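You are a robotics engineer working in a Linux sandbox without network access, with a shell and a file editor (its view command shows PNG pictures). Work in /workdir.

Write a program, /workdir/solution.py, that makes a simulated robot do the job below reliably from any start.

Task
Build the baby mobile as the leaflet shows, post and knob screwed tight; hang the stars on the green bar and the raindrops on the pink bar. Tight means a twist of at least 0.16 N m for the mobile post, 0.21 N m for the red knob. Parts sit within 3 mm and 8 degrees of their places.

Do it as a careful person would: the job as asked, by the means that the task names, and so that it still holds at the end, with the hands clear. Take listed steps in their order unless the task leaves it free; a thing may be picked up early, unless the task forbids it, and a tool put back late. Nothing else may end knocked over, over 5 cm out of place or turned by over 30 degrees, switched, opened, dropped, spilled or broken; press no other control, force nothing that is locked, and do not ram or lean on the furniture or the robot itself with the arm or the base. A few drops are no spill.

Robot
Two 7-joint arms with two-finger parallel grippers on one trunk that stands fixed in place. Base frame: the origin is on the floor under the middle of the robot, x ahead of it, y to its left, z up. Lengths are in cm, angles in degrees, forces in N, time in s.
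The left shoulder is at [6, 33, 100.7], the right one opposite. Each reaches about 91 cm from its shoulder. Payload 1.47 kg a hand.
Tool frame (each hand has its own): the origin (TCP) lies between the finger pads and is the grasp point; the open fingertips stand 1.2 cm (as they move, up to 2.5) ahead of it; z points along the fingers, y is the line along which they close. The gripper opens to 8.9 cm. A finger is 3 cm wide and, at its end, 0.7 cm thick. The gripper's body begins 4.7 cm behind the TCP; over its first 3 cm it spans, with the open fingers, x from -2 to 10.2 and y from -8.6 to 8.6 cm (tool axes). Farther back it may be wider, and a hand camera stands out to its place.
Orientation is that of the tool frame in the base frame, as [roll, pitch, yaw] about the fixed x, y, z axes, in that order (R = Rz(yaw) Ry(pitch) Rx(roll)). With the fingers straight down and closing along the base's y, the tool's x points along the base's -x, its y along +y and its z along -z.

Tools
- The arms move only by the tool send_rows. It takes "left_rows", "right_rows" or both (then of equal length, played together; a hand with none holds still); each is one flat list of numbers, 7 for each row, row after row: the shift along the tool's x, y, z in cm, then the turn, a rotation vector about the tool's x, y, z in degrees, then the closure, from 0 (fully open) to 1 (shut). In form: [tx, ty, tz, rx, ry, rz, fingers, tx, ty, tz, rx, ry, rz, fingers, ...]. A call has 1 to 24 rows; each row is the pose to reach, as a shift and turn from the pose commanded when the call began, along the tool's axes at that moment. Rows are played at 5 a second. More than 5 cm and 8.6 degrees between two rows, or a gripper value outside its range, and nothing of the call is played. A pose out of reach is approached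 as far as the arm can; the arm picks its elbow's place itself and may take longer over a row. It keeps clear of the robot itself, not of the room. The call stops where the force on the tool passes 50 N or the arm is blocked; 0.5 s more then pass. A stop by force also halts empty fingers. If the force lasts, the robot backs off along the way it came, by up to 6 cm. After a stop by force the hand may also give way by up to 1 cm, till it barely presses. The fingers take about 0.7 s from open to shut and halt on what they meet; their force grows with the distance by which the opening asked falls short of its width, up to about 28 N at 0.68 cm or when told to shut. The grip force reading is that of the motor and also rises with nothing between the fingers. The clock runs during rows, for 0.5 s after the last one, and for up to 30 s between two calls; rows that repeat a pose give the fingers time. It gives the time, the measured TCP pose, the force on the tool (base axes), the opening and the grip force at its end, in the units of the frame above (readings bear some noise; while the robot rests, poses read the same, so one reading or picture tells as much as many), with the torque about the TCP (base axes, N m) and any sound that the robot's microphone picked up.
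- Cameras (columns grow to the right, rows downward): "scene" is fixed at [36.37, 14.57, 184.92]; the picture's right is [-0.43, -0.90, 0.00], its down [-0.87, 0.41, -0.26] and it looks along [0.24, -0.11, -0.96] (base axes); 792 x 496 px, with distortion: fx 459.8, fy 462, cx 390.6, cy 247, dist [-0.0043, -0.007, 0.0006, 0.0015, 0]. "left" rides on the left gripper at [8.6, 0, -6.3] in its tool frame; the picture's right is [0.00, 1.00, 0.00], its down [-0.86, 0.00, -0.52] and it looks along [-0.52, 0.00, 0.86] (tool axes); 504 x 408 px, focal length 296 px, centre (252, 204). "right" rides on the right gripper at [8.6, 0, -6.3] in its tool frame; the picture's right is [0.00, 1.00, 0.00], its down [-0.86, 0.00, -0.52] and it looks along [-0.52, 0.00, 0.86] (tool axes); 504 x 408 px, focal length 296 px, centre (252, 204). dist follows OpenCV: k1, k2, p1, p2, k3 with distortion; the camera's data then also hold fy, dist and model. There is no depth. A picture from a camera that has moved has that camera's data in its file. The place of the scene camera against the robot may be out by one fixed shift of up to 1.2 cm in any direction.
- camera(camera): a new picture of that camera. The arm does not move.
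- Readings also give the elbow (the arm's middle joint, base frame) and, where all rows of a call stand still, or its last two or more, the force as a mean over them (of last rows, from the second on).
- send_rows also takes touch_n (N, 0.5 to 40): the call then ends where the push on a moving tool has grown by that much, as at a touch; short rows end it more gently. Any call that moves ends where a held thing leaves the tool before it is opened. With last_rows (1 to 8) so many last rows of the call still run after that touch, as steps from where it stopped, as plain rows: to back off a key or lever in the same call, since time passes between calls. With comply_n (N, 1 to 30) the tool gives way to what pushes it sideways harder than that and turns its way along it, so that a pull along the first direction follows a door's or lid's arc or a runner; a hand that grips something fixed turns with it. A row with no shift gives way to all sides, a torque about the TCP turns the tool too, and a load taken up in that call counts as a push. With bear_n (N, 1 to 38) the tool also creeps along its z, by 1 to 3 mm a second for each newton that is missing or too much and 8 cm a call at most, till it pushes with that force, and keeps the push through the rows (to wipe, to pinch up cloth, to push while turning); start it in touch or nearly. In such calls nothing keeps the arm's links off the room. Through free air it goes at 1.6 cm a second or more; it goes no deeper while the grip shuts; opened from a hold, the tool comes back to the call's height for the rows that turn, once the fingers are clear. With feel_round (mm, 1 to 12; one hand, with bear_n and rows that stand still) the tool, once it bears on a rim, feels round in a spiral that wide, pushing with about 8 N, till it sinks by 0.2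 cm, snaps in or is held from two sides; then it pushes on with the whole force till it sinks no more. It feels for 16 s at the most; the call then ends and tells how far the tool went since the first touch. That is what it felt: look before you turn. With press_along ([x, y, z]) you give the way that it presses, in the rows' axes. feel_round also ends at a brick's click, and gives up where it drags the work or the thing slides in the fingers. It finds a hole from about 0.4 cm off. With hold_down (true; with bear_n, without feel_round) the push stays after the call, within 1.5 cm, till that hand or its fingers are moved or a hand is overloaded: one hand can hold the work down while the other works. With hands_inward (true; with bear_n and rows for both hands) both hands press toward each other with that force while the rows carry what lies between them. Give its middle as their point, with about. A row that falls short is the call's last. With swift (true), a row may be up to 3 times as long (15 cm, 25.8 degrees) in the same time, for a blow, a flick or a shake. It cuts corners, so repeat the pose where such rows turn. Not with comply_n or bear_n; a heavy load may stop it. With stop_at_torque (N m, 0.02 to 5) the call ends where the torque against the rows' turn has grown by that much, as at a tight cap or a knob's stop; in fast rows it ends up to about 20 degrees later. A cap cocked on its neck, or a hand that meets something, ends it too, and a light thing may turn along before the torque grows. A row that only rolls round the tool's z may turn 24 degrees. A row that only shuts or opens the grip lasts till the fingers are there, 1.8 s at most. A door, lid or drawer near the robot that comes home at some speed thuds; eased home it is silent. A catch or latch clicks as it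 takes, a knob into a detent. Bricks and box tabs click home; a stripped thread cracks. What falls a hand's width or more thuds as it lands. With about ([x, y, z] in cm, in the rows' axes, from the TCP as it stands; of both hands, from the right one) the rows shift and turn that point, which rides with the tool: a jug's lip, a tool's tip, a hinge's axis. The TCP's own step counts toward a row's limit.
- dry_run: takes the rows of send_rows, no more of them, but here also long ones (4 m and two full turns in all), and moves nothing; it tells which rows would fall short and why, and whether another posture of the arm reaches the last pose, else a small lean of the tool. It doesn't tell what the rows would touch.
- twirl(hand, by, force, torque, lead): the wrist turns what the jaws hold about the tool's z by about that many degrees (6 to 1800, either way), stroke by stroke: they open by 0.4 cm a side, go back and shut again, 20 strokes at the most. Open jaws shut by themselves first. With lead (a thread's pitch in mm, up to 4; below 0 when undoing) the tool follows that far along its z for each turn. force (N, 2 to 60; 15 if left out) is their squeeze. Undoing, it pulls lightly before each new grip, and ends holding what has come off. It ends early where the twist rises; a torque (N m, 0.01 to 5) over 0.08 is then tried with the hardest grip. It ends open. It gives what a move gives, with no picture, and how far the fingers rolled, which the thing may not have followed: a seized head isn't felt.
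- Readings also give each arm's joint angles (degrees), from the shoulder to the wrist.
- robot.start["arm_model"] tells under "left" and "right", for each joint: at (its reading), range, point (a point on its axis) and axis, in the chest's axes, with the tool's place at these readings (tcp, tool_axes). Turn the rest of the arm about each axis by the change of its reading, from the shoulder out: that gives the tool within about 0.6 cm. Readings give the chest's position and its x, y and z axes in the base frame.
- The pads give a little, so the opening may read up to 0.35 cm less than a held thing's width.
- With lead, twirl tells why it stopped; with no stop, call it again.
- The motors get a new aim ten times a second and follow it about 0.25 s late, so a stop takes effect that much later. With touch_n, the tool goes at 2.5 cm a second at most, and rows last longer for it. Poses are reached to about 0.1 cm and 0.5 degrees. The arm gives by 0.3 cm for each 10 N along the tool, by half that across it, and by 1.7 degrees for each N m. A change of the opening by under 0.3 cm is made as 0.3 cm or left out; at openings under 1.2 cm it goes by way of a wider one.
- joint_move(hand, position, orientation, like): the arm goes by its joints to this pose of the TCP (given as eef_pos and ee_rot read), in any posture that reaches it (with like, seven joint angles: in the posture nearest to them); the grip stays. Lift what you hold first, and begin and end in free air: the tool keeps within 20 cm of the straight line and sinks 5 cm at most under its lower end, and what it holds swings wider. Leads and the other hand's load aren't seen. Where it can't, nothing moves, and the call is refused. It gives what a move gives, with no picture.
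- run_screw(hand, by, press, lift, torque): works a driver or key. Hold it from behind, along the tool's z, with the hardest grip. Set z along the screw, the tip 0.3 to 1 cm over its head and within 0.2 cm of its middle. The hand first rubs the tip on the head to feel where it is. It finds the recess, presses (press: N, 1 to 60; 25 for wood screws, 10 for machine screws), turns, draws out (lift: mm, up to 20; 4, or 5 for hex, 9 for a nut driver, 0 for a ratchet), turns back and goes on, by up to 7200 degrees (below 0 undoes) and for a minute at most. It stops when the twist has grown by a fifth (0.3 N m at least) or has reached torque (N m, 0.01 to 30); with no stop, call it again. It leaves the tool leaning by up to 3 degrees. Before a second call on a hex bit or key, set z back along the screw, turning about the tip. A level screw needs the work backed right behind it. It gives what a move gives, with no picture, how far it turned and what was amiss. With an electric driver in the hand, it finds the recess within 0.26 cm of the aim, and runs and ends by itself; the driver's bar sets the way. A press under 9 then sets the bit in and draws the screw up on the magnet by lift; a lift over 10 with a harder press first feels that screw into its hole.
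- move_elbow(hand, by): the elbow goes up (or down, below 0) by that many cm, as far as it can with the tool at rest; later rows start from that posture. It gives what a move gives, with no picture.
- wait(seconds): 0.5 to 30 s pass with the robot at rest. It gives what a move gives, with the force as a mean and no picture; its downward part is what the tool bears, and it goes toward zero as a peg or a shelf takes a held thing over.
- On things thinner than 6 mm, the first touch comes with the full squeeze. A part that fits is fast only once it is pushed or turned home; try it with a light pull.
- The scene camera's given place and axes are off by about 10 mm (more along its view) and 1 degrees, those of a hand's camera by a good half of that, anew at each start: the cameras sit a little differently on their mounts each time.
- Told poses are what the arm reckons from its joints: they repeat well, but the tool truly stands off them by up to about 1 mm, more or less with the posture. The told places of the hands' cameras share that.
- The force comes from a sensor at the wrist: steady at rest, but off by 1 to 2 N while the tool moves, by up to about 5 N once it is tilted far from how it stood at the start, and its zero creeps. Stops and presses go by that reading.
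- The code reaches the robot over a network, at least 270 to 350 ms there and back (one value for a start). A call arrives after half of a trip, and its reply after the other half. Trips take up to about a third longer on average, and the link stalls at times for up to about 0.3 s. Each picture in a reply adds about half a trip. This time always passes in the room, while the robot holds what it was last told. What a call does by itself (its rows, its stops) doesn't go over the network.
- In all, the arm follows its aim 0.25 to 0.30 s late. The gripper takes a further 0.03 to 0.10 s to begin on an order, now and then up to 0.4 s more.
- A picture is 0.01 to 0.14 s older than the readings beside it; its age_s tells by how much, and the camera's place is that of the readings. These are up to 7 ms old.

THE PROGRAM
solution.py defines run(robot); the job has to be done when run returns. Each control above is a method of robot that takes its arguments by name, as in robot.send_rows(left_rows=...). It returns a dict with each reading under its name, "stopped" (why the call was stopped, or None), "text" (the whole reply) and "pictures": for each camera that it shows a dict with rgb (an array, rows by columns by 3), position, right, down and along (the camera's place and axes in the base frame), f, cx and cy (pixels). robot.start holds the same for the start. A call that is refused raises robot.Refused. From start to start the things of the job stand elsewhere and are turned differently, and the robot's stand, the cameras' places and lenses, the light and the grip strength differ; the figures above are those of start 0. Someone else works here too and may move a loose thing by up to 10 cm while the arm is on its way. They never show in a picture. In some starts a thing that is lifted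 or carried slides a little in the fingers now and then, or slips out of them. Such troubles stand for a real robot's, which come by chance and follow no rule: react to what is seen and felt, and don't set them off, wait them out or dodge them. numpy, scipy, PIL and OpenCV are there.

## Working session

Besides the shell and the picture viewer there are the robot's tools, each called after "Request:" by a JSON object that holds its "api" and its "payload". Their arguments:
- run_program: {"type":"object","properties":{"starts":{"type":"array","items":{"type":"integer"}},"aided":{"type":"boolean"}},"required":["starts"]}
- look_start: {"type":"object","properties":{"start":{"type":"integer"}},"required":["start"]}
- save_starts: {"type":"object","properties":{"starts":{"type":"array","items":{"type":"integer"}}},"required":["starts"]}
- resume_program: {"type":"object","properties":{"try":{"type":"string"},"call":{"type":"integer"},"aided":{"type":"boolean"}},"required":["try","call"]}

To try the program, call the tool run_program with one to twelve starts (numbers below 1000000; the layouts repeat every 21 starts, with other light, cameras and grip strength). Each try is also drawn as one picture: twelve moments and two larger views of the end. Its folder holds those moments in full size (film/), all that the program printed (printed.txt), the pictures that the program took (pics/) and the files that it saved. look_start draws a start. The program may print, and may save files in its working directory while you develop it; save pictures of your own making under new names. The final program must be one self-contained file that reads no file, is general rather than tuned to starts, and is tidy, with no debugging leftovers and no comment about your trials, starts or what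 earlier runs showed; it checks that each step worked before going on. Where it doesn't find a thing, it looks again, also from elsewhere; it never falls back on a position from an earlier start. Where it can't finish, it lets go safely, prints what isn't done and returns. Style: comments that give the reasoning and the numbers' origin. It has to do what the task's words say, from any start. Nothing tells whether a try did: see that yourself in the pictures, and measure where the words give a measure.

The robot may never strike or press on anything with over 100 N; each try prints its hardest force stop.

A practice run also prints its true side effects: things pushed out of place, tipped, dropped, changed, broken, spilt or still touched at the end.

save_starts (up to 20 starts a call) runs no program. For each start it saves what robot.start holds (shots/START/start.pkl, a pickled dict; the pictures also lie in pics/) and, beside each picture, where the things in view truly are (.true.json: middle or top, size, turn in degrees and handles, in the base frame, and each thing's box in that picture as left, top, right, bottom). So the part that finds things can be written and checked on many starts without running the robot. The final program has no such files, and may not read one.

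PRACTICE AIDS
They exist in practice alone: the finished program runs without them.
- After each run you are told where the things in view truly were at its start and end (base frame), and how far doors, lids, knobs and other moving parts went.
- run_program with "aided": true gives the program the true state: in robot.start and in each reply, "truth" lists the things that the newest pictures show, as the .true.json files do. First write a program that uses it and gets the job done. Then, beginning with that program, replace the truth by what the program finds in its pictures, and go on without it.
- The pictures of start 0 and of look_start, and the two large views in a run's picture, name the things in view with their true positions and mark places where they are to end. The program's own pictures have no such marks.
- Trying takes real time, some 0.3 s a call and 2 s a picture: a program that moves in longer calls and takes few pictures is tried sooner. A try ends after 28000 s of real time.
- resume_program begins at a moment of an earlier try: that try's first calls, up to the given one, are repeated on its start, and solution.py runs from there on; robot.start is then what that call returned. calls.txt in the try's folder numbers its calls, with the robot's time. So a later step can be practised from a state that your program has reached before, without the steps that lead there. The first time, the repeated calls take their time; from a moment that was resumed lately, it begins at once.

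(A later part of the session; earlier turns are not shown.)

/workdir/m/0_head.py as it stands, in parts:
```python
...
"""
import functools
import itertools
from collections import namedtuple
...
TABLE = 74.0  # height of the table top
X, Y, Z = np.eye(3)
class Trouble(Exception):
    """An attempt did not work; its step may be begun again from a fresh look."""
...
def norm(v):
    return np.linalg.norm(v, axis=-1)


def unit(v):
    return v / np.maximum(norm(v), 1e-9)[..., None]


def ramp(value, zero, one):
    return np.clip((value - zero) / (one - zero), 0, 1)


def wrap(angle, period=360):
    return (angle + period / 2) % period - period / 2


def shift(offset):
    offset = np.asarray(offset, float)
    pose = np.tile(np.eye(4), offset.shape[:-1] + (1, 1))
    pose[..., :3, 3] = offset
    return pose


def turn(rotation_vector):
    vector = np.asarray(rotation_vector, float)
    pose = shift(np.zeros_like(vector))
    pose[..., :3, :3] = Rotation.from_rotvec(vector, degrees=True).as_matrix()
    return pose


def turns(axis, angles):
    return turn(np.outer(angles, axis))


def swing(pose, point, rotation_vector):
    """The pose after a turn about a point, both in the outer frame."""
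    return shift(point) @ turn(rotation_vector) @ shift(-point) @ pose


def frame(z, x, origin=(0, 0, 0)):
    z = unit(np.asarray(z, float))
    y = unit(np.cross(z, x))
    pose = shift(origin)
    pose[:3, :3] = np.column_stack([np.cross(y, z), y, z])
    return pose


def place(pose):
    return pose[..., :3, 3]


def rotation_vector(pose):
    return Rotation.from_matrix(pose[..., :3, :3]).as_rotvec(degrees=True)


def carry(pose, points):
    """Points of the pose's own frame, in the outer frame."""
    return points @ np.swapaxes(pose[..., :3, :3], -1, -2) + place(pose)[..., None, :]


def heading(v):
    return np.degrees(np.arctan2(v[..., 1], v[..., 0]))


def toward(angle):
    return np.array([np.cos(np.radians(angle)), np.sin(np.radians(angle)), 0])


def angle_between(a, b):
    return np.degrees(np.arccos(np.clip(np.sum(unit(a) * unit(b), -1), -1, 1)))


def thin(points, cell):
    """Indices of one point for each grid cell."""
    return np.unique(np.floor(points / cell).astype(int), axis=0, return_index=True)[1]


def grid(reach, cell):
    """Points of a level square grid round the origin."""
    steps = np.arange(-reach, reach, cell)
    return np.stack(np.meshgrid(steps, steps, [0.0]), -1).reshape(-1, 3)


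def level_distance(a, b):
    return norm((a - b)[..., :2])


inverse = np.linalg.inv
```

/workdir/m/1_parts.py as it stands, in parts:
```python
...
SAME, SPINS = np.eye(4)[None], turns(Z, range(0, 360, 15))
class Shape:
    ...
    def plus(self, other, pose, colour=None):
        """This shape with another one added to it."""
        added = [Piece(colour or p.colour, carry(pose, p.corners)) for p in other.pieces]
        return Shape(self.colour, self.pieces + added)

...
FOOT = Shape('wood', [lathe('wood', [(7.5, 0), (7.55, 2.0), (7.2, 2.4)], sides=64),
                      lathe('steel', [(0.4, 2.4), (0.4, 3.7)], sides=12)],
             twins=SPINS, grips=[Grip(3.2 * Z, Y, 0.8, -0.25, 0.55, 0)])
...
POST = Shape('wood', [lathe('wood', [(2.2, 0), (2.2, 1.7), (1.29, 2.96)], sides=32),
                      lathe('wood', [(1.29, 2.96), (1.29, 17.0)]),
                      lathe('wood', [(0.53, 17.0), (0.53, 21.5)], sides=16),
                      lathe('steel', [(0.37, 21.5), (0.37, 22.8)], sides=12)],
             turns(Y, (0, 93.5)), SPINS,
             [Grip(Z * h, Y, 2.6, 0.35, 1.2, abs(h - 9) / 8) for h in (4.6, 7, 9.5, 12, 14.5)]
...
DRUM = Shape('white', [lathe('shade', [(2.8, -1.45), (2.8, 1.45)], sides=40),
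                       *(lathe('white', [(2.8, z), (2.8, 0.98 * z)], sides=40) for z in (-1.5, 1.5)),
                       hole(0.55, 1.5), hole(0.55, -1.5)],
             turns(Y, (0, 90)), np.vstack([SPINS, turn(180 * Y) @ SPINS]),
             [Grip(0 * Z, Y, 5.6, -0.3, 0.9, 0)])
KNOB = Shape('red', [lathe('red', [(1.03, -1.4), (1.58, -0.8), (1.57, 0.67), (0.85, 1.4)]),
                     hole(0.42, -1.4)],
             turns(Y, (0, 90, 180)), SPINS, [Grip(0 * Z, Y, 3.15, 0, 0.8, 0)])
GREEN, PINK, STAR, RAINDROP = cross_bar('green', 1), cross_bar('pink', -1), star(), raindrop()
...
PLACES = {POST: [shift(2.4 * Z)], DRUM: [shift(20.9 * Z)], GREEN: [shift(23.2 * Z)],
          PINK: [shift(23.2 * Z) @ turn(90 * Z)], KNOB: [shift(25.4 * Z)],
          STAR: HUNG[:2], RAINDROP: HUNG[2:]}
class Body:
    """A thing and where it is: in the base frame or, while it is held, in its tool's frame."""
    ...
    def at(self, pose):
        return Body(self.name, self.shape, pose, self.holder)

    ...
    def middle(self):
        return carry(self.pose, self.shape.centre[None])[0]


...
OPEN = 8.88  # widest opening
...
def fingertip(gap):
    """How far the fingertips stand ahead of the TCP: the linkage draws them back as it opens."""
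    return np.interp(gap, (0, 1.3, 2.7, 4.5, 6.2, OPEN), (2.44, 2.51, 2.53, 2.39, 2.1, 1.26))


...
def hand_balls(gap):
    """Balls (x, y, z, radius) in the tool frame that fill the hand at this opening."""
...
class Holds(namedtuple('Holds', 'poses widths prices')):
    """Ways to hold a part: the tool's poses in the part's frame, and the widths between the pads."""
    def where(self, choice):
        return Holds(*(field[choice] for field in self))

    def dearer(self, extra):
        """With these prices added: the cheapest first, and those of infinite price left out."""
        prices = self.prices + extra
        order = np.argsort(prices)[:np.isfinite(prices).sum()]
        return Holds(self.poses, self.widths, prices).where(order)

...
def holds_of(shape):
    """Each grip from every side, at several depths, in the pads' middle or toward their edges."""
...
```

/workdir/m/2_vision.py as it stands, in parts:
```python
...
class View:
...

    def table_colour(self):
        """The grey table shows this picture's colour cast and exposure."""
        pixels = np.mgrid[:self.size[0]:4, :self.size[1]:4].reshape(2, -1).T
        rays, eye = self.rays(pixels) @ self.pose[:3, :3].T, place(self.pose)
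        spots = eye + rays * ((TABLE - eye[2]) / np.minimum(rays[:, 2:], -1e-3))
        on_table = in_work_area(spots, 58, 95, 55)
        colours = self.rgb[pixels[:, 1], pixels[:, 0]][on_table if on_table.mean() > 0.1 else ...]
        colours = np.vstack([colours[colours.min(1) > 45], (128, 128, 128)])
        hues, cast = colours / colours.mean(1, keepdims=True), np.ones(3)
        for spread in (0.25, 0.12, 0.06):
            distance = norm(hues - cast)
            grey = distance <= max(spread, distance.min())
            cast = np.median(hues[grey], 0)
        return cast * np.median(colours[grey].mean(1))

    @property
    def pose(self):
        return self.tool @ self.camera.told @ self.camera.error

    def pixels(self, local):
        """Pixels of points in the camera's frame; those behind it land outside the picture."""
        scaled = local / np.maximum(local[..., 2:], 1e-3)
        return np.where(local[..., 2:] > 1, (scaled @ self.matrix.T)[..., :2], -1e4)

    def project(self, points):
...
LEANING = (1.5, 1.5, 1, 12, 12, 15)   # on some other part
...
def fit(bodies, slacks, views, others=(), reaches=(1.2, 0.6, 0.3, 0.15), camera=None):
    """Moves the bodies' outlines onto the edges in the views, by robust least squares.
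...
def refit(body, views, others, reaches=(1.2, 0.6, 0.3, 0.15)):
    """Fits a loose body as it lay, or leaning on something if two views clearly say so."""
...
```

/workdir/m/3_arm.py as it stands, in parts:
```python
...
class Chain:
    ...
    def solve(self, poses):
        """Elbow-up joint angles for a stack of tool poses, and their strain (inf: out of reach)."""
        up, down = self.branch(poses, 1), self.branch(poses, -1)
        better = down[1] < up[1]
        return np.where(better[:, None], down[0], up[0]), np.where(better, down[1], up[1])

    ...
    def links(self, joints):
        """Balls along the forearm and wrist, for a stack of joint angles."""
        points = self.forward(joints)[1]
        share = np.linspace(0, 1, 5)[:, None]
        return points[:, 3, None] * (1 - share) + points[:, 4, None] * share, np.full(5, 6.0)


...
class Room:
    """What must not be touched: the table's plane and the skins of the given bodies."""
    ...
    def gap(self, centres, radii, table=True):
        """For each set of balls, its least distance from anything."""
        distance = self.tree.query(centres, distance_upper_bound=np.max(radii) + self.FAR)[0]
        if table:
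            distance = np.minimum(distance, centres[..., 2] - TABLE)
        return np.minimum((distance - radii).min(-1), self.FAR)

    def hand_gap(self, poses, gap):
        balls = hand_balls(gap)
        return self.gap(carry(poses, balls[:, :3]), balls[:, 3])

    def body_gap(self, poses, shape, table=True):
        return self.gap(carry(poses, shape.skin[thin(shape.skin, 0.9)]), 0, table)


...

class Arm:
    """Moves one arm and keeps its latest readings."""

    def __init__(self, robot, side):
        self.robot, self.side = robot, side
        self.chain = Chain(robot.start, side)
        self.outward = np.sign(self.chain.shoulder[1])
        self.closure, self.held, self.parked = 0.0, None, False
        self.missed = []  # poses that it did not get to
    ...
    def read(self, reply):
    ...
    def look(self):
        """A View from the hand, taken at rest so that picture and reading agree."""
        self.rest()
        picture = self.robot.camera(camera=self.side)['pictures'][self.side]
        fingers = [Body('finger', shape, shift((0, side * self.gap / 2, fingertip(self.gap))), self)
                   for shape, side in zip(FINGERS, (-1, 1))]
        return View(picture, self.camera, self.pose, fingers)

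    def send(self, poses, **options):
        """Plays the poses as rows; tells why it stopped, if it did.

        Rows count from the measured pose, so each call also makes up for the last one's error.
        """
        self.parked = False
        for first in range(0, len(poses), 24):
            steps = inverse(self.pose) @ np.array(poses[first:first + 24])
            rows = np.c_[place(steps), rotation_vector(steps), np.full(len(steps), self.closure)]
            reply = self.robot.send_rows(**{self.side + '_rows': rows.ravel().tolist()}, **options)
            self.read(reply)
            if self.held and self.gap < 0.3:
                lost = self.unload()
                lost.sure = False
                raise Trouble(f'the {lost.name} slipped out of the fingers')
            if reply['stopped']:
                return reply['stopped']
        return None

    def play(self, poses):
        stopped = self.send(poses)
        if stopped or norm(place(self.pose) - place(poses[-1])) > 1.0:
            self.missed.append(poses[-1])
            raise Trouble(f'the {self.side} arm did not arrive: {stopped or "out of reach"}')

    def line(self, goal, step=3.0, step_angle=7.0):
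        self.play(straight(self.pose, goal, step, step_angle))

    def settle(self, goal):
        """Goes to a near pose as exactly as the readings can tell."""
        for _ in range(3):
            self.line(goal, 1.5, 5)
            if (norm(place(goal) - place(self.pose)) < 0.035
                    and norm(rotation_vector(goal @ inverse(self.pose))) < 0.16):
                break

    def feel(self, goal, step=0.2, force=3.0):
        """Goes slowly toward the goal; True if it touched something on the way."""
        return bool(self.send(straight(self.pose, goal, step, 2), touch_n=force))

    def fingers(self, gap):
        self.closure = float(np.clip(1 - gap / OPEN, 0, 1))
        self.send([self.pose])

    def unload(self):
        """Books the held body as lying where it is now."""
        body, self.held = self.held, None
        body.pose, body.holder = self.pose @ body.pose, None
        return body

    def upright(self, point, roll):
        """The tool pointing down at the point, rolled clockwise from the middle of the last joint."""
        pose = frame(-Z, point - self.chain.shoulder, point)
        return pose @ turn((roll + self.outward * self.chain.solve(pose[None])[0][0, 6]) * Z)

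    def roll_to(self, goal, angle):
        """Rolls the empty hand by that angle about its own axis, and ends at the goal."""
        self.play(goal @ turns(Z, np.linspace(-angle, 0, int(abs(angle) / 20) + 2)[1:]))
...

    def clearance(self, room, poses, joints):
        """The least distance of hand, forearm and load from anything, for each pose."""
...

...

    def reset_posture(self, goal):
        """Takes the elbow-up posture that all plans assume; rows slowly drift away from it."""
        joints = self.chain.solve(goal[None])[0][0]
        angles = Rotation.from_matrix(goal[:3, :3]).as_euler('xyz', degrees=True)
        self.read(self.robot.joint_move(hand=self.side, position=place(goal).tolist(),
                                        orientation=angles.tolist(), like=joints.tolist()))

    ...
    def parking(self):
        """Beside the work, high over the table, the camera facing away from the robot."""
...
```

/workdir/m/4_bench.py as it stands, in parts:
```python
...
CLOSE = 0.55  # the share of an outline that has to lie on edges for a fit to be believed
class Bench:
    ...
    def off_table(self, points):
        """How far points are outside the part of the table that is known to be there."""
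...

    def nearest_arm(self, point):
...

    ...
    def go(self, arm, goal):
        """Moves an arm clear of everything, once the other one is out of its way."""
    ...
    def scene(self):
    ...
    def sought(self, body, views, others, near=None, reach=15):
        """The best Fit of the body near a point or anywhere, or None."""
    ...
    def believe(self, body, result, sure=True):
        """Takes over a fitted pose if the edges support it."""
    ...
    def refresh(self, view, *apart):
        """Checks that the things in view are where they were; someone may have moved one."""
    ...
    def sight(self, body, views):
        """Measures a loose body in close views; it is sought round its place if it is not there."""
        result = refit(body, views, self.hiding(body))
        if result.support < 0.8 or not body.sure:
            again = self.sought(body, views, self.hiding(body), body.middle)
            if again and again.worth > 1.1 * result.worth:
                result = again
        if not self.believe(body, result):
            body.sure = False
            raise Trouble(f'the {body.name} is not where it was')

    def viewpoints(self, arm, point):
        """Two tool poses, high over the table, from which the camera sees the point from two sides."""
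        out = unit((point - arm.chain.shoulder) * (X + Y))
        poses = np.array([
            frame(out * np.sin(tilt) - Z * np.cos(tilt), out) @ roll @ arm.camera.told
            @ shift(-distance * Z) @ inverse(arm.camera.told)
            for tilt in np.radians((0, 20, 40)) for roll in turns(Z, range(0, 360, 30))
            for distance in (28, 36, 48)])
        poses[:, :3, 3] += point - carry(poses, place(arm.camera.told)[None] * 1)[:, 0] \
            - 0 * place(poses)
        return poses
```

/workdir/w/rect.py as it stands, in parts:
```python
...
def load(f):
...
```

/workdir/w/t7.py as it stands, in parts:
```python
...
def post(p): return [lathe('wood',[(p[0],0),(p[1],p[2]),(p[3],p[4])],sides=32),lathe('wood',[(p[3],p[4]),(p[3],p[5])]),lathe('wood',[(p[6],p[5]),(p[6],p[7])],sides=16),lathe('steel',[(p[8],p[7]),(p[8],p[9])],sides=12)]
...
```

```bash
cd /workdir; python - <<'E'
s=open('m/4_bench.py').read()
i=s.index('    def viewpoints(')
s=s[:i]+'''    def inspect(self, point):
        """Views of the point from two sides, by the nearer hand."""
        arm = self.nearest_arm(point)
        out = unit((point - arm.chain.shoulder) * (X + Y))
        ways = np.vstack([frame(out * np.sin(tilt) - Z * np.cos(tilt), out) @ turns(Z, range(0, 360, 30))
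                          for tilt in np.radians((0, 20, 40))])
        rays = carry(ways @ arm.camera.told, np.outer((28, 36, 48), Z))
        poses = (shift(point - rays) @ ways[:, None]).reshape(-1, 4, 4)
        lines = point - place(poses @ arm.camera.told)
        # The post may stand upright where it is not known to be, so the hand then stays above it.
        lowest = TABLE + (12 if self.post.sure else 27)
        free = (Room(self.others()).hand_gap(poses, arm.gap) > 3) & (place(poses)[:, 2] > lowest)
        prices = np.where(free, arm.strain(poses) + norm(lines) / 15, np.inf)
        views = []
        for _ in range(2):
            best = prices.argmin()
            if prices[best] < np.inf:
                self.go(arm, poses[best])
                views.append(arm.look())
                prices += 3 * ramp(angle_between(lines, lines[best]), 45, 0)
        return views

    def find(self, body):
        """Looks from the scene camera, where the body was last, then all over the table."""
        for arm in self.arms:
            self.park(arm)
        hint = self.sought(body, [self.scene()], self.others(body))
        points = [b.middle for b in (hint and hint.body, body) if b and b.pose is not None]
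        points = [point * (X + Y) + TABLE * Z for point in points]
        points += [spot for spot in grid(100, 25) + TABLE * Z if self.off_table(spot) < 12]
        for point in points:
            views = self.inspect(point)
            others = self.others(body)
            results = [self.sought(body, views, others)] if views else []
            if views and level_distance(point, place(self.mobile.pose)) < 25:
                results += self.perched(body, views)
            if self.believe(body, max(filter(None, results), key=lambda r: r.worth, default=None)):
                return
        raise Trouble(f'the {body.name} is nowhere to be seen')

    def perched(self, body, views):
        """Fits of the body on the mobile, where it may have landed on or over its place."""
        yaws = range(-90, 90, 15) if body in (self.green, self.pink) else [0]
        return [fit([body.at(self.mobile.pose @ shift(height * Z) @ seat @ yaw)], [LEANING], views,
                    self.others(body))[0]
                for seat in PLACES.get(body.shape, ()) for height in (0, 1.2) for yaw in turns(Z, yaws)]
'''
open('m/4_bench.py','w').write(s)

s=open('m/2_vision.py').read()
s=s.replace('''    def table_colour(self):''','''    def without_fingers(self):
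        view = copy.copy(self)
        view.fingers = []
        return view

    def table_colour(self):''')
open('m/2_vision.py','w').write(s)
s=open('m/0_head.py').read()
s=s.replace('import functools\n','import copy\nimport functools\n')
open('m/0_head.py','w').write(s)

s=open('m/3_arm.py').read()
i=s.index('    def reset_posture('); j=s.index('    @property\n    def parking')
s=s[:i]+'''    def strain(self, poses):
        """The price of each pose for this arm; poses like one that it has missed cost more."""
        strain = self.chain.solve(poses)[1]
        for missed in self.missed:
            alike = norm((poses - missed)[:, :3, :3]).max(1) < 0.4
            strain += 3 * (alike & (norm(place(poses) - place(missed)) < 12))
        return strain

    def park(self):
        """Also takes the elbow-up posture that all plans assume; rows slowly drift away from it."""
        joints = self.chain.solve(self.parking[None])[0][0]
        if np.abs(joints - self.joints).max() > 8:
            angles = Rotation.from_matrix(self.parking[:3, :3]).as_euler('xyz', degrees=True)
            self.read(self.robot.joint_move(hand=self.side, position=place(self.parking).tolist(),
                                            orientation=angles.tolist(), like=joints.tolist()))
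        self.parked = True

'''+s[j:]
s=s.replace('''        self.parked = False
        for first in''','''        for first in''')
s=s.replace('''    def play(self, poses):
        stopped''','''    def play(self, poses):
        self.parked = False
        stopped''')
open('m/3_arm.py','w').write(s)
E
cat > m/5_handle.py <<'E'


# ---------------------------------------------------------------- taking and putting down

SPARE = 1.3     # how much wider than a part the fingers open
BACK = 5.0      # the straight way of the empty hand to and from a part
LIFT = 5.0 * Z  # the straight way of a part from and to the table
NEAR = 61.0     # within this distance of its shoulder a hand works upright over the mobile
FLOOR = 0.24    # the least height of the fingers over the table

# A place for a part in the mobile's frame, the way to it from free air, and its price.
Goal = namedtuple('Goal', 'seat entry price')
# What a part is fetched for. Screws have to be held from above, on their axis.
Errand = namedtuple('Errand', 'arms goals screw')


def usable(arm, room, pose, entry, holds, enough=1):
    """The holds that work for a part at this pose, with what they cost there.

    The hand has to fit round the part, come and go along its own axis, and take the part along
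    the entry. The cheapest holds are checked first, until there are enough.
    """
    tools = pose @ holds.poses
    prices = np.full(holds.count, np.inf)
    for width in np.unique(holds.widths):
        balls = np.vstack([hand_balls(width), hand_balls(width + SPARE)])
        same = np.flatnonzero(holds.widths == width)
        lowest = (tools[same, 2, :3] @ balls[:, :3].T - balls[:, 3]).min(1) + tools[same, 2, 3]
        prices[same[lowest > TABLE + FLOOR]] = 0
    for stations in (tools, tools @ shift(-BACK * Z), shift(entry) @ tools):
        left = prices < np.inf
        prices[left] = np.maximum(prices[left], arm.strain(stations[left]) if left.any() else 0)
    # A camera below the fingers looks up, away from the table and its plain background.
    holds = holds.dearer(prices + 2 * ramp(tools[:, 2, 0], -0.2, -0.8))
    prices = np.full(holds.count, np.inf)
    for first in range(0, holds.count, 200):
        batch = holds.where(slice(first, first + 200))
        tools = pose @ batch.poses
        gaps = room.gap(*arm.chain.links(arm.chain.solve(tools)[0])) - 1.5
        for width in np.unique(batch.widths):
            same = batch.widths == width
            for share in (0, 0.5, 1):
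                empty, loaded = tools[same] @ shift(-share * BACK * Z), shift(share * entry) @ tools[same]
                gaps[same] = np.min([gaps[same], room.hand_gap(empty, width + SPARE, False),
                                     room.hand_gap(loaded, width, False)], 0)
        prices[first:first + 200] = np.where(gaps > 0.35, 2.5 * ramp(gaps, 2, 0.35) ** 2, np.inf)
        if np.isfinite(prices).sum() >= enough:
            break
    return holds.dearer(prices)


def on_axis(holds):
    """The holds from above whose TCP is on the part's axis, as nearly as a real grip gets."""
    return holds.where((holds.poses[:, 2, 2] < -0.99) & (norm(place(holds.poses)[:, :2]) < 0.55))


def cheapest(options):
    """The option whose last item, a Holds, has the lowest price; None if all are empty."""
    return min((option for option in options if option[-1].count),
               key=lambda option: option[-1].prices[0], default=None)


class Handling(Bench):
    """Gets parts into a hand in the way that their next step needs."""

    def way_out(self, body):
        """How a loose part leaves its place: up, or off the peg that it hangs on."""
        if body.pose[2, 3] < TABLE + 15:
            return LIFT * (body is not self.mobile)
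        if body.shape in (STAR, RAINDROP):
            return 4 * unit((place(body.pose) - place(self.mobile.pose)) * (X + Y))
        return (TABLE + 28 - body.pose[2, 3]) * Z

    def ways_to_take(self, arm, body, holds, mobile=None):
        """Those of the holds that work where the body lies; if it is in a hand, the one it has."""
        if body.holder:
            own = Holds(inverse(body.pose)[None], np.array([arm.gap]), np.zeros(1))
            return own.where(np.array([body.holder is arm]))
        room = Room([b for b in self.others(self.mobile) + [mobile or self.mobile] if b.name != body.name
                     or b.pose is not body.pose and level_distance(b.middle, body.middle) > 0.1])
        return usable(arm, room, body.pose, self.way_out(body), holds, 1500)
E
```

```text
(no output)
```

```bash
cd /workdir; python - <<'E'
s=open('m/5_handle.py').read()
i=s.index('    def ways_to_take(')
s=s[:i]+'''    def ways_to_take(self, arm, body, room, holds):
        """Those of the holds that work where the body lies; if it is in a hand, the one it has."""
        if not body.holder:
            return usable(arm, room, body.pose, self.way_out(body), holds)
        own = Holds(inverse(body.pose)[None], np.array([arm.gap]), np.zeros(1))
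        return own.where(np.array([body.holder is arm]))

    def plan(self, body, errand, room):
        """The cheapest (arm, goal, holds) that gets the body to a goal in one go, or None."""
        suitable = on_axis if errand.screw else lambda holds: holds
        options = []
        for arm in errand.arms:
            holds = suitable(self.ways_to_take(arm, body, room, suitable(holds_of(body.shape))))
            options += [(arm, goal, usable(arm, room, self.mobile.pose @ goal.seat,
                                           self.mobile.pose[:3, :3] @ goal.entry,
                                           holds.dearer(goal.price), 60)) for goal in errand.goals]
        return cheapest(options)

    def fetch(self, body, errand):
        """Gets the body into a hand that can take it to a goal; returns that arm and goal."""
        for _ in range(12):
            if not body.holder and not body.sure:
                self.find(body)
            firm = not body.holder or self.check_grip(body.holder, body.holder.look())
            plan = firm and self.plan(body, errand, Room(self.others(body)))
            if not plan:
                self.move_aside(body, errand)
            elif body.holder:
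                return plan[:2]
            else:
                self.take(plan[0], body, plan[2])
        raise Trouble(f'there is no way to hold the {body.name}')

    def take(self, arm, body, wanted):
        """Looks from afar and from near, grips the body by one of the holds, and lifts it."""
        holds, views = wanted, []
        for back in (14, BACK, BACK, BACK, BACK):
            station = body.pose @ holds.poses[:1] @ shift(-back * Z)
            if back > BACK and (arm.strain(station) > 3 or Room(self.others()).hand_gap(station, OPEN) < 2):
                continue
            arm.fingers(holds.widths[0] + SPARE)
            self.go(arm, station[0])
            views = views[-1:] + [arm.look()]
            self.sight(body, views)
            self.refresh(views[-1], body)
            holds = self.ways_to_take(arm, body, Room(self.others(body)), wanted)
            if not holds.count:
                raise Trouble(f'the {body.name} cannot be taken as planned')
            steps = inverse(arm.pose) @ body.pose @ holds.poses @ shift(-BACK * Z)
            astray = norm(place(steps)) / 1.5 + norm(rotation_vector(steps)) / 12
            best = (holds.prices + 0.3 * astray).argmin()
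            holds = holds.where([best])
            if astray[best] < 1.5:
                break
        else:
            raise Trouble(f'the {body.name} does not stay put')
        grasp, width, way_out = body.pose @ holds.poses[0], holds.widths[0], self.way_out(body)
        arm.fingers(width + SPARE)
        arm.line(grasp @ shift(-(BACK - 1) * Z))
        arm.approach(grasp)
        if not arm.grip(width):
            body.sure = False
            raise Trouble(f'the fingers did not get the {body.name}')
        body.pose, body.holder, arm.held = inverse(holds.poses[0]), arm, body
        arm.line(shift(way_out) @ arm.pose, 1.5)

    def check_grip(self, arm, view):
        """Measures how the part sits between the pads, since it may have slid or swung."""
        body, others = arm.held, self.others()
        result, = fit([body], [GRIPPED], [view], others)
        if result.support < 0.8:
            slides = itertools.product((-1, 0, 1), (0, 1), (-25, 0, 25))
            poses = [shift((x, 0, z)) @ swing(body.pose, 2 * Z, angle * Y) for x, z, angle in slides]
            result = max((result, *(fit([body.at(pose)], [GRIPPED], [view], others)[0] for pose in poses)),
                         key=lambda each: each.worth)
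        return self.believe(body, result)

    def release(self, arm):
        """Lets go and backs off; returns a view of what was let go."""
        arm.unload()
        arm.let_go(BACK)
        return arm.look()

    def free_places(self, body, user, keep_clear):
        """(price, pose) of places on the table from which the user can take it, cheapest first."""
        here = carry(body.holder.pose, body.middle[None])[0] if body.holder else body.middle
        spots = grid(100, 2.5) + TABLE * Z
        spots = spots[self.off_table(spots) < -2]
        prices = (0.3 * np.maximum(np.abs(level_distance(spots, user.chain.shoulder) - 52) - 7, 0)
                  + 0.02 * level_distance(spots, here))
        for thing in (self.mobile, *keep_clear):  # the hand needs room there
            prices += 4 / (1 + len(keep_clear)) * ramp(level_distance(spots, place(thing.pose)), 26, 10)
        room, found = Room(self.others(body) + keep_clear), []
        for number, rest in enumerate(body.shape.rests):
            for yaw in turns(Z, range(0, 360, 30)):
                poses = shift(spots) @ yaw @ rest
                core = 0.6 * body.shape.corners + 0.4 * body.shape.centre
                gaps = room.body_gap(poses, body.shape, False)
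                total = prices + 4 * number + 3 * ramp(gaps, 4, 1.5)
                good = np.flatnonzero((gaps > 1.5) & (self.off_table(carry(poses, core)).max(1) < 0))
                good = good[np.argsort(total[good])]
                good = good[np.sort(thin(spots[good], 7))[:8]]
                found += zip(total[good], poses[good])
        return sorted(found, key=lambda each: each[0])

    def move_aside(self, body, errand, keep_clear=()):
        """Puts the body where the errand can be done from, or else at least somewhere better."""
        room = Room(self.others(body))
        ways = {arm: self.ways_to_take(arm, body, room, holds_of(body.shape)) for arm in self.arms}
        if not any(holds.count for holds in ways.values()):
            return self.push(body)
        user = min(errand.arms, key=lambda arm: level_distance(arm.chain.shoulder, self.mobile.middle))
        places, options = iter(self.free_places(body, user, list(keep_clear))), []
        for price, pose in places:
            option = cheapest((arm, pose, usable(arm, room, pose, LIFT, holds.dearer(price), 60))
                              for arm, holds in ways.items())
            options += [option] if option else []
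            if len(options) == 30:
                break
        if not options:
            if body.holder:
                raise Trouble(f'there is no place for the {body.name}')
            return self.push(body)
        options.sort(key=lambda option: option[2].prices[0])
        onward = (option for option in options
                  if keep_clear or self.plan(Body(body.name, body.shape, option[1]), errand, room))
        arm, pose, holds = next(onward, options[0])
        if not body.holder:
            self.take(arm, body, holds)
        self.set_down(arm, pose)

    def set_down(self, arm, pose):
        body = arm.held
        self.go(arm, shift(LIFT) @ pose @ inverse(body.pose))
        view = arm.look()
        self.check_grip(arm, view)
        self.refresh(view)
        if Room(self.others()).body_gap(pose[None], body.shape, False) < 0.7:
            raise Trouble(f'the place for the {body.name} is taken')
        goal = pose @ inverse(body.pose)
        arm.line(shift(1.0 * Z) @ goal, 1.5)
        if not arm.feel(shift(-0.8 * Z) @ goal, 0.12):
            raise Trouble(f'the {body.name} did not meet the table')
        view = self.release(arm)
        body.pose = pose
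        self.sight(body, [view])

    def push(self, body, distance=5.0):
        """Nudges a part that cannot be gripped toward the robot, or away from its neighbours."""
        arm = self.nearest_arm(body.middle)
        room, own = Room(self.others(body)), Room([body])
        out = unit((body.middle - arm.chain.shoulder) * (X + Y))
        skin, tips = carry(body.pose, body.shape.skin), hand_balls(0)
        best, lowest = None, np.inf
        for way in carry(turns(Z, range(0, 360, 30)), -out[None])[:, 0]:
            moved = shift(np.outer(np.linspace(0, distance, 6), way))
            gaps, after = room.body_gap(moved @ body.pose, body.shape, False), body.middle + distance * way
            if gaps.min() < min(gaps[0], 1) - 0.2 or self.off_table(after) > max(self.off_table(body.middle), 0):
                continue
            across = np.cross(Z, way)
            breadth = np.ptp(skin @ across)
            for share, tilt, roll in itertools.product(
                    (0, -0.3, 0.3) if breadth > 12 else (0,), np.radians((0, 15, 30, 42)), range(0, 360, 90)):
                tool = frame(out * np.sin(tilt) - Z * np.cos(tilt), way) @ turn(roll * Z)
                height = TABLE + 0.4 - (carry(tool, tips[:, :3])[:, 2] - tips[:, 3]).min()
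                behind = (body.middle + share * breadth * across) * (X + Y) + height * Z - np.outer(
                    np.arange(body.shape.radius + 6, 0, -0.4), way) - carry(tool, fingertip(0) * Z[None]) * (X + Y)
                free = np.minimum.accumulate(own.hand_gap(shift(behind) @ tool, 0, False)) > 1.0
                start = shift(behind[max(free.sum() - 1, 0)]) @ tool
                path = np.vstack([shift([LIFT]) @ start, shift(way) @ moved @ start, [start]])
                price = (arm.strain(path).max() + 2 * abs(share) - 0.5 * gaps[-1]
                         + 0.4 * max(level_distance(after, arm.chain.shoulder) - NEAR, 0))
                if price < lowest and free[0] and not free[-1] and min(
                        room.hand_gap(path, 0, False).min(),
                        room.gap(*arm.chain.links(arm.chain.solve(path)[0])).min() - 1) > 0.5:
                    best, lowest = path, price
        if best is None:
            raise Trouble(f'the {body.name} is out of reach')
        above, end, start = best[0], best[-2], best[-1]
        arm.fingers(0)
        self.go(arm, above)
        was = body.middle
        self.sight(body, [arm.look()])
        if level_distance(was, body.middle) < 0.7:
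            arm.approach(start)
            arm.feel(end, 0.4, 8)
            body.pose = shift((place(arm.pose) - place(start)) * 0.8) @ body.pose
            body.sure = False
            arm.line(shift(LIFT) @ arm.pose @ shift(-Z))
'''
s=s.replace("def usable(arm, room, pose, entry, holds, enough=1):","def usable(arm, room, pose, entry, holds, enough=np.inf):")
open('m/5_handle.py','w').write(s)

s=open('m/3_arm.py').read()
s=s.replace('''    def hand_gap(self, poses, gap):
        balls = hand_balls(gap)
        return self.gap(carry(poses, balls[:, :3]), balls[:, 3])''','''    def hand_gap(self, poses, gap, table=True):
        balls = hand_balls(gap)
        return self.gap(carry(poses, balls[:, :3]), balls[:, 3], table)''')
s=s.replace('''    def fingers(self, gap):
        self.closure = float(np.clip(1 - gap / OPEN, 0, 1))
        self.send([self.pose])
''','''    def approach(self, goal):
        """Brings the empty fingers to a part, ready to stop should they meet something."""
        if not self.feel(goal, 0.4, 5):
            self.settle(goal)
        elif norm(place(goal) - place(self.pose)) > 0.4:
            self.missed.append(goal)
            raise Trouble(f'the {self.side} fingers met something')

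    def fingers(self, gap):
        closure = float(np.clip(1 - gap / OPEN, 0, 1))
        if abs(closure - self.closure) > 0.01:
            self.closure = closure
            self.send([self.pose])

    def grip(self, width):
        """Shuts the fingers; True if they stop at that width. The pads give by up to 0.35 cm."""
        self.fingers(0)
        return -0.5 < self.gap - width < 0.3

    def let_go(self, back):
        """Opens a little and draws the fingers back along their length."""
        if self.closure == 1:
            self.fingers(self.gap + SPARE)
        self.line(self.pose @ shift(-back * Z), 1.5)
''')
s=s.replace('''class Arm:''','''SPARE = 1.3  # how much wider than a part the fingers open


class Arm:''')
open('m/3_arm.py','w').write(s)
s=open('m/5_handle.py').read()
s=s.replace("SPARE = 1.3     # how much wider than a part the fingers open\n","")
open('m/5_handle.py','w').write(s)

s=open('m/4_bench.py').read()
s=s.replace('''        result = refit(body, views, self.hiding(body))
        if result.support < 0.8 or not body.sure:
            again = self.sought(body, views, self.hiding(body), body.middle)
''','''        result = refit(body, views, self.hiding(body))
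        if result.support < 0.8:  # it may even have moved between the views
            again = self.sought(body, views[-1:], self.hiding(body), body.middle)
''')
s=s.replace("if again and again.worth > 1.1 * result.worth:","if again and again.support > result.support + 0.1:")
open('m/4_bench.py','w').write(s)
E
cat > m/6_job.py <<'E'


# ---------------------------------------------------------------- building the mobile

# Each part's height over its seat when its hole first meets the stud below it.
MEETS = {POST: 1.3, DRUM: 5.8, GREEN: 2.8, PINK: 2.0, KNOB: 1.2}
PITCH = 0.125  # of both threads, as for M8


class Job(Handling):
    """The leaflet's steps. Each can be begun again from whatever a failed attempt has left."""

    @functools.cached_property
    def builder(self):
        """The arm that stacks and screws: the one on the side where those parts lie."""
        parts = [b.middle for b in self.others(self.leaflet) if b.shape not in (STAR, RAINDROP)]
        return self.nearest_arm(np.mean(parts, 0))

    def add_to_mobile(self, part, seat, colour=None):
        self.mobile.shape = self.mobile.shape.plus(part.shape, seat, colour)
        self.bodies.remove(part)

    def place_foot(self):
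        """Slides the foot by its stud to where the builder can work upright over the mobile."""
        foot, shoulder = self.mobile, self.builder.chain.shoulder
        for _ in range(8):
            if not foot.sure:
                self.find(foot)
            here = place(foot.pose)
            if level_distance(here, shoulder) < NEAR + 2:
                return
            sites = grid(100, 1) + TABLE * Z
            sites = sites[(level_distance(sites, shoulder) < NEAR) & (self.off_table(sites) < -5.5)]
            lanes, parts = np.linspace(here + 0 * sites, sites, 15)[..., :2], self.others(foot)
            gaps = np.array([cKDTree(carry(b.pose, b.shape.skin)[:, :2]).query(lanes)[0] for b in parts]) - 7.55
            # A part that lies close by the foot now is no hindrance if the foot leaves it behind.
            blocks = gaps.min(1) < np.minimum(0.8, gaps[:, 0] - 0.1)
            best = (level_distance(sites, here) / 5 + 4 * blocks.sum(0)
                    + (ramp(gaps[:, -1], 6, 0) * ~blocks).sum(0)).argmin()
            lane = shift(np.linspace(0 * here, sites[best] - here, 5)) @ foot.pose
            if blocks[:, best].any():
                blocker = parts[blocks[:, best].argmax()]
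                if not blocker.sure:
                    self.find(blocker)
                self.move_aside(blocker, Errand([self.builder], [], False), [foot.at(pose) for pose in lane])
            else:
                self.slide_foot(lane)
        raise Trouble('the foot stays out of reach')

    def slide_foot(self, lane):
        foot, room, options = self.mobile, Room(self.others(self.mobile)), []
        for arm in self.arms:
            holds = holds_of(FOOT)
            for pose in lane[::2]:
                holds = usable(arm, room, pose, 0 * Z, holds)
            options.append((arm, holds))
        if not cheapest(options):
            raise Trouble('no hand reaches the stud of the foot')
        arm, holds = cheapest(options)
        self.take(arm, foot, holds)
        way = (place(lane[-1]) - place(arm.pose @ foot.pose)) * (X + Y)
        if norm(way - place(lane[-1]) + place(lane[0])) < 1:  # else it was moved, and the lane is void
            arm.feel(shift(way) @ arm.pose, 0.5, 8)
        self.sight(foot, [self.release(arm)])

    def sight_mobile(self, views):
        """Measures the mobile; it is sought round its place if it is not there."""
        mobile, hiding = self.mobile, self.hiding(self.mobile)
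        result, = fit([mobile], [STANDING], views, hiding)
        if result.support < CLOSE:
            self.believe(mobile, self.sought(mobile, views[-1:], hiding, mobile.middle))
            raise Trouble('the mobile is not where it was')
        # A lean of the fit comes from the camera's error; the top, which is nearest, is what counts.
        top = mobile.shape.corners[:, 2].max() * Z
        mobile.pose = frame(Z, result.body.pose[:3, 0], carry(result.body.pose, top[None])[0] - top)

    def bring(self, arm, goal):
        """Takes the held part to its way in, and measures both it and the mobile from there.

        The part hides its own place, so the hand looks from a little to each side.
        """
        self.mobile.pose[2, 3] = TABLE
        entry = self.mobile.pose[:3, :3] @ goal.entry
        station = shift(entry) @ self.mobile.pose @ goal.seat @ inverse(arm.held.pose)
        side = unit(np.cross(entry, place(station @ arm.camera.told) - place(station @ arm.held.pose)))
        room, views = Room(self.others()), []
        for sign in (1, -1):
            peeks = shift(np.outer((3.5, 2, 0), sign * side)) @ station
            free = (arm.strain(peeks) < 6) & (arm.clearance(room, peeks, arm.chain.solve(peeks)[0]) > 1)
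            self.go(arm, peeks[free.argmax() if free.any() else -1])
            views.append(arm.look())
        if not self.check_grip(arm, views[-1]):
            raise Trouble(f'the {arm.held.name} sits oddly in the fingers')
        self.sight_mobile(views)

    def over_seat(self, part, seat, height, offset=(0, 0, 0)):
        """The tool pose that holds the part at that height over its seat, off by (x, y, twist)."""
        x, y, twist = offset
        return shift((x, y, height)) @ self.mobile.pose @ seat @ turn(twist * Z) @ inverse(part.pose)

    def height_over(self, part, seat):
        pose = part.holder.pose @ part.pose if part.holder else part.pose
        return pose[2, 3] - (self.mobile.pose @ seat)[2, 3]

    def lower(self, arm, part, seat):
        """Lowers the part over the post to its seat.

        The mobile tips at about 2 N sideways, so a part that catches is not rubbed about: it is
        lifted a little and tried again beside the spot that got it deepest so far.
        """
        level, best, misses = MEETS[part.shape], np.zeros(3), 0
        arm.line(self.over_seat(part, seat, level + 1), 1.5)
        while misses < 25:
            # A sunflower's seeds cover a disc evenly, from the middle outward.
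            spread = 0.09 if level > MEETS[part.shape] - 0.5 else 0.035
            offset = best + spread * misses ** 0.5 * toward(137.5 * misses)
            offset[2] += (part is self.pink) * 0.6 * (0, 1, -1)[misses % 3]
            arm.settle(self.over_seat(part, seat, level + 0.3, offset))
            if not arm.feel(self.over_seat(part, seat, level - 0.4, offset), 0.07, 2.5):
                arm.feel(self.over_seat(part, seat, -0.4, offset), 0.12, 2.5)
            height = self.height_over(part, seat)
            if height < 0.3:
                return
            if height < level - 0.3:
                level, best, misses = height, offset, 0
            else:
                misses += 1
        raise Trouble(f'the {part.name} catches on the post')

    def on_seat(self, part, seat, views):
        """Whether the views show the part on its seat; its height there is what can be told best."""
        mobile = self.mobile
        whole = Body('mobile', mobile.shape.plus(part.shape, seat), mobile.pose)
        whole = fit([whole], [STANDING], views, self.others(mobile, part))[0].body
        result, = fit([part.at(whole.pose @ seat)], [(0.03, 0.03, 1, 3, 3, 3)], views,
                      self.others(mobile, part) + [mobile.at(whole.pose)])
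        error = inverse(whole.pose @ seat) @ result.body.pose
        return result.support > CLOSE and abs(error[2, 3]) < 0.3 and angle_between(error[:3, 2], Z) < 4

    def stack(self, part):
        """Puts the drum or a bar over the post."""
        self.locate_both(part)
        seat, entry = PLACES[part.shape][0], (MEETS[part.shape] + 1.5) * Z
        spins = turns(Z, (0, 180) if part is self.pink else range(0, 360, 30))
        goals = [Goal(seat @ spin, entry, self.crowding(spin) if part is self.green else 0) for spin in spins]
        arm, goal = self.fetch(part, Errand([self.builder], goals, False))
        self.bring(arm, goal)
        self.lower(arm, part, goal.seat)
        view = self.release(arm)
        if not self.on_seat(part, goal.seat, [view]):
            part.sure = False
            raise Trouble(f'the {part.name} is not on its seat')
        if part is self.green:  # from now on the green bar gives the mobile its heading
            self.mobile.pose = self.mobile.pose @ inverse(seat) @ goal.seat
        self.add_to_mobile(part, seat)

    def locate_both(self, part):
        for body in (self.mobile, part):
            if not body.sure and not body.holder:
                self.find(body)

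    def crowding(self, spin):
        """A price for pegs that would stand out over the parts that are stacked next."""
        pegs = carry(self.mobile.pose @ spin, 13.8 * np.array([X, Y, -X, -Y]))
        return sum(3 * ramp(level_distance(pegs, body.middle).min(), 12, 4)
                   for body in (self.pink, self.knob) if body.pose is not None)

    def start_thread(self, part):
        """Sets the post or the knob on its stud and turns it till the thread has taken it."""
        self.locate_both(part)
        seat, meets = PLACES[part.shape][0], MEETS[part.shape]
        goals = [Goal(seat @ spin, (meets + 1.5) * Z, 0) for spin in SPINS[::3]]
        arm, goal = self.fetch(part, Errand([self.builder], goals, True))
        # The part is round, so the wrist may begin far back and have a long stroke before it.
        roll = -arm.outward * arm.chain.solve(self.over_seat(part, goal.seat, 0)[None])[0][0, 6]
        goal = goal._replace(seat=goal.seat @ turn((roll + 100) * Z))
        self.bring(arm, goal)
        arm.settle(self.over_seat(part, goal.seat, meets + 0.5))
        arm.feel(self.over_seat(part, goal.seat, 0.2), 0.1)
        stroke = [swing(arm.pose, place(self.mobile.pose), -angle * Z) for angle in range(8, 161, 8)]
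        arm.send(stroke, bear_n=5, press_along=(-arm.pose[2, :3]).tolist())
        if not 0 < self.height_over(part, seat) < meets - 0.35:
            raise Trouble(f'the thread did not take the {part.name}')
        arm.unload()
        arm.let_go(2.5)

    def hover(self, body, over, width):
        """Opens the builder's fingers over a screw, and measures its axis from two opposite sides."""
        arm = self.builder
        arm.fingers(width + SPARE)
        self.go(arm, arm.upright(place(body.pose) + (over + 3.5) * Z, 40))
        views = [arm.look()]
        arm.roll_to(arm.pose @ turn(-180 * Z), -180)
        return views + [arm.look()]

    def tighten(self, part, torque):
        """Runs a screw down in long strokes, and then turns it slowly up to the torque."""
        arm, seat = self.builder, PLACES[part.shape][0]
        holds = on_axis(holds_of(part.shape)).dearer(0)
        over, width = holds.poses[0, 2, 3], holds.widths[0]
        views = self.hover(part, over, width)
        result, = fit([part], [(1, 1, 0.3, 0.3, 0.3, 1)], views, self.hiding(part))
        if not self.believe(part, result):
            raise Trouble(f'the {part.name} is not where it was')
        axis = carry(part.pose, over * Z[None])[0] * (X + Y)
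        height, push, rolled = max(self.height_over(part, seat), 0), 0, 0
        for _ in range(16):
            start = arm.upright(axis + (TABLE + seat[2, 3] + over + height) * Z, -140)
            arm.roll_to(start, -rolled) if rolled else arm.approach(start)
            idle = arm.force[2]
            if not arm.grip(width):
                raise Trouble(f'the fingers did not get the {part.name}')
            if push:  # only friction holds the foot, and that takes a firm push
                angles = np.r_[np.zeros(4), np.arange(3, 61, 3)]
                stopped = arm.send(start @ turns(Z, angles), bear_n=push, stop_at_torque=torque)
            else:
                stopped = arm.send(start @ turns(Z, range(20, 281, 20)), bear_n=5, stop_at_torque=0.09)
            rolled = 140 - arm.outward * arm.joints[6]
            rolled += wrap(heading(start[:3, 0]) - heading(arm.pose[:3, 0]) - rolled)
            height = max(height - PITCH * rolled / 360, 0)
            tight = push and stopped and abs(arm.torque[2]) > 0.7 * torque
            # The arm has given 0.03 cm for each newton, and would lurch if let go under that load.
            arm.send([arm.pose @ shift(-0.03 * (arm.force[2] - idle) * Z)])
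            arm.fingers(width + SPARE)
            if tight:
                break
            push = (push + 5 if push else 18) if stopped or 0 < push < 28 else 0
        else:
            raise Trouble(f'the {part.name} does not get tight')
        arm.let_go(BACK)
        self.mobile.pose[:2, 3] = axis[:2]
        self.sight_mobile([arm.look()]) if part is self.knob and False else None
        self.add_to_mobile(part, seat)
E
```

```text
(no output)
```

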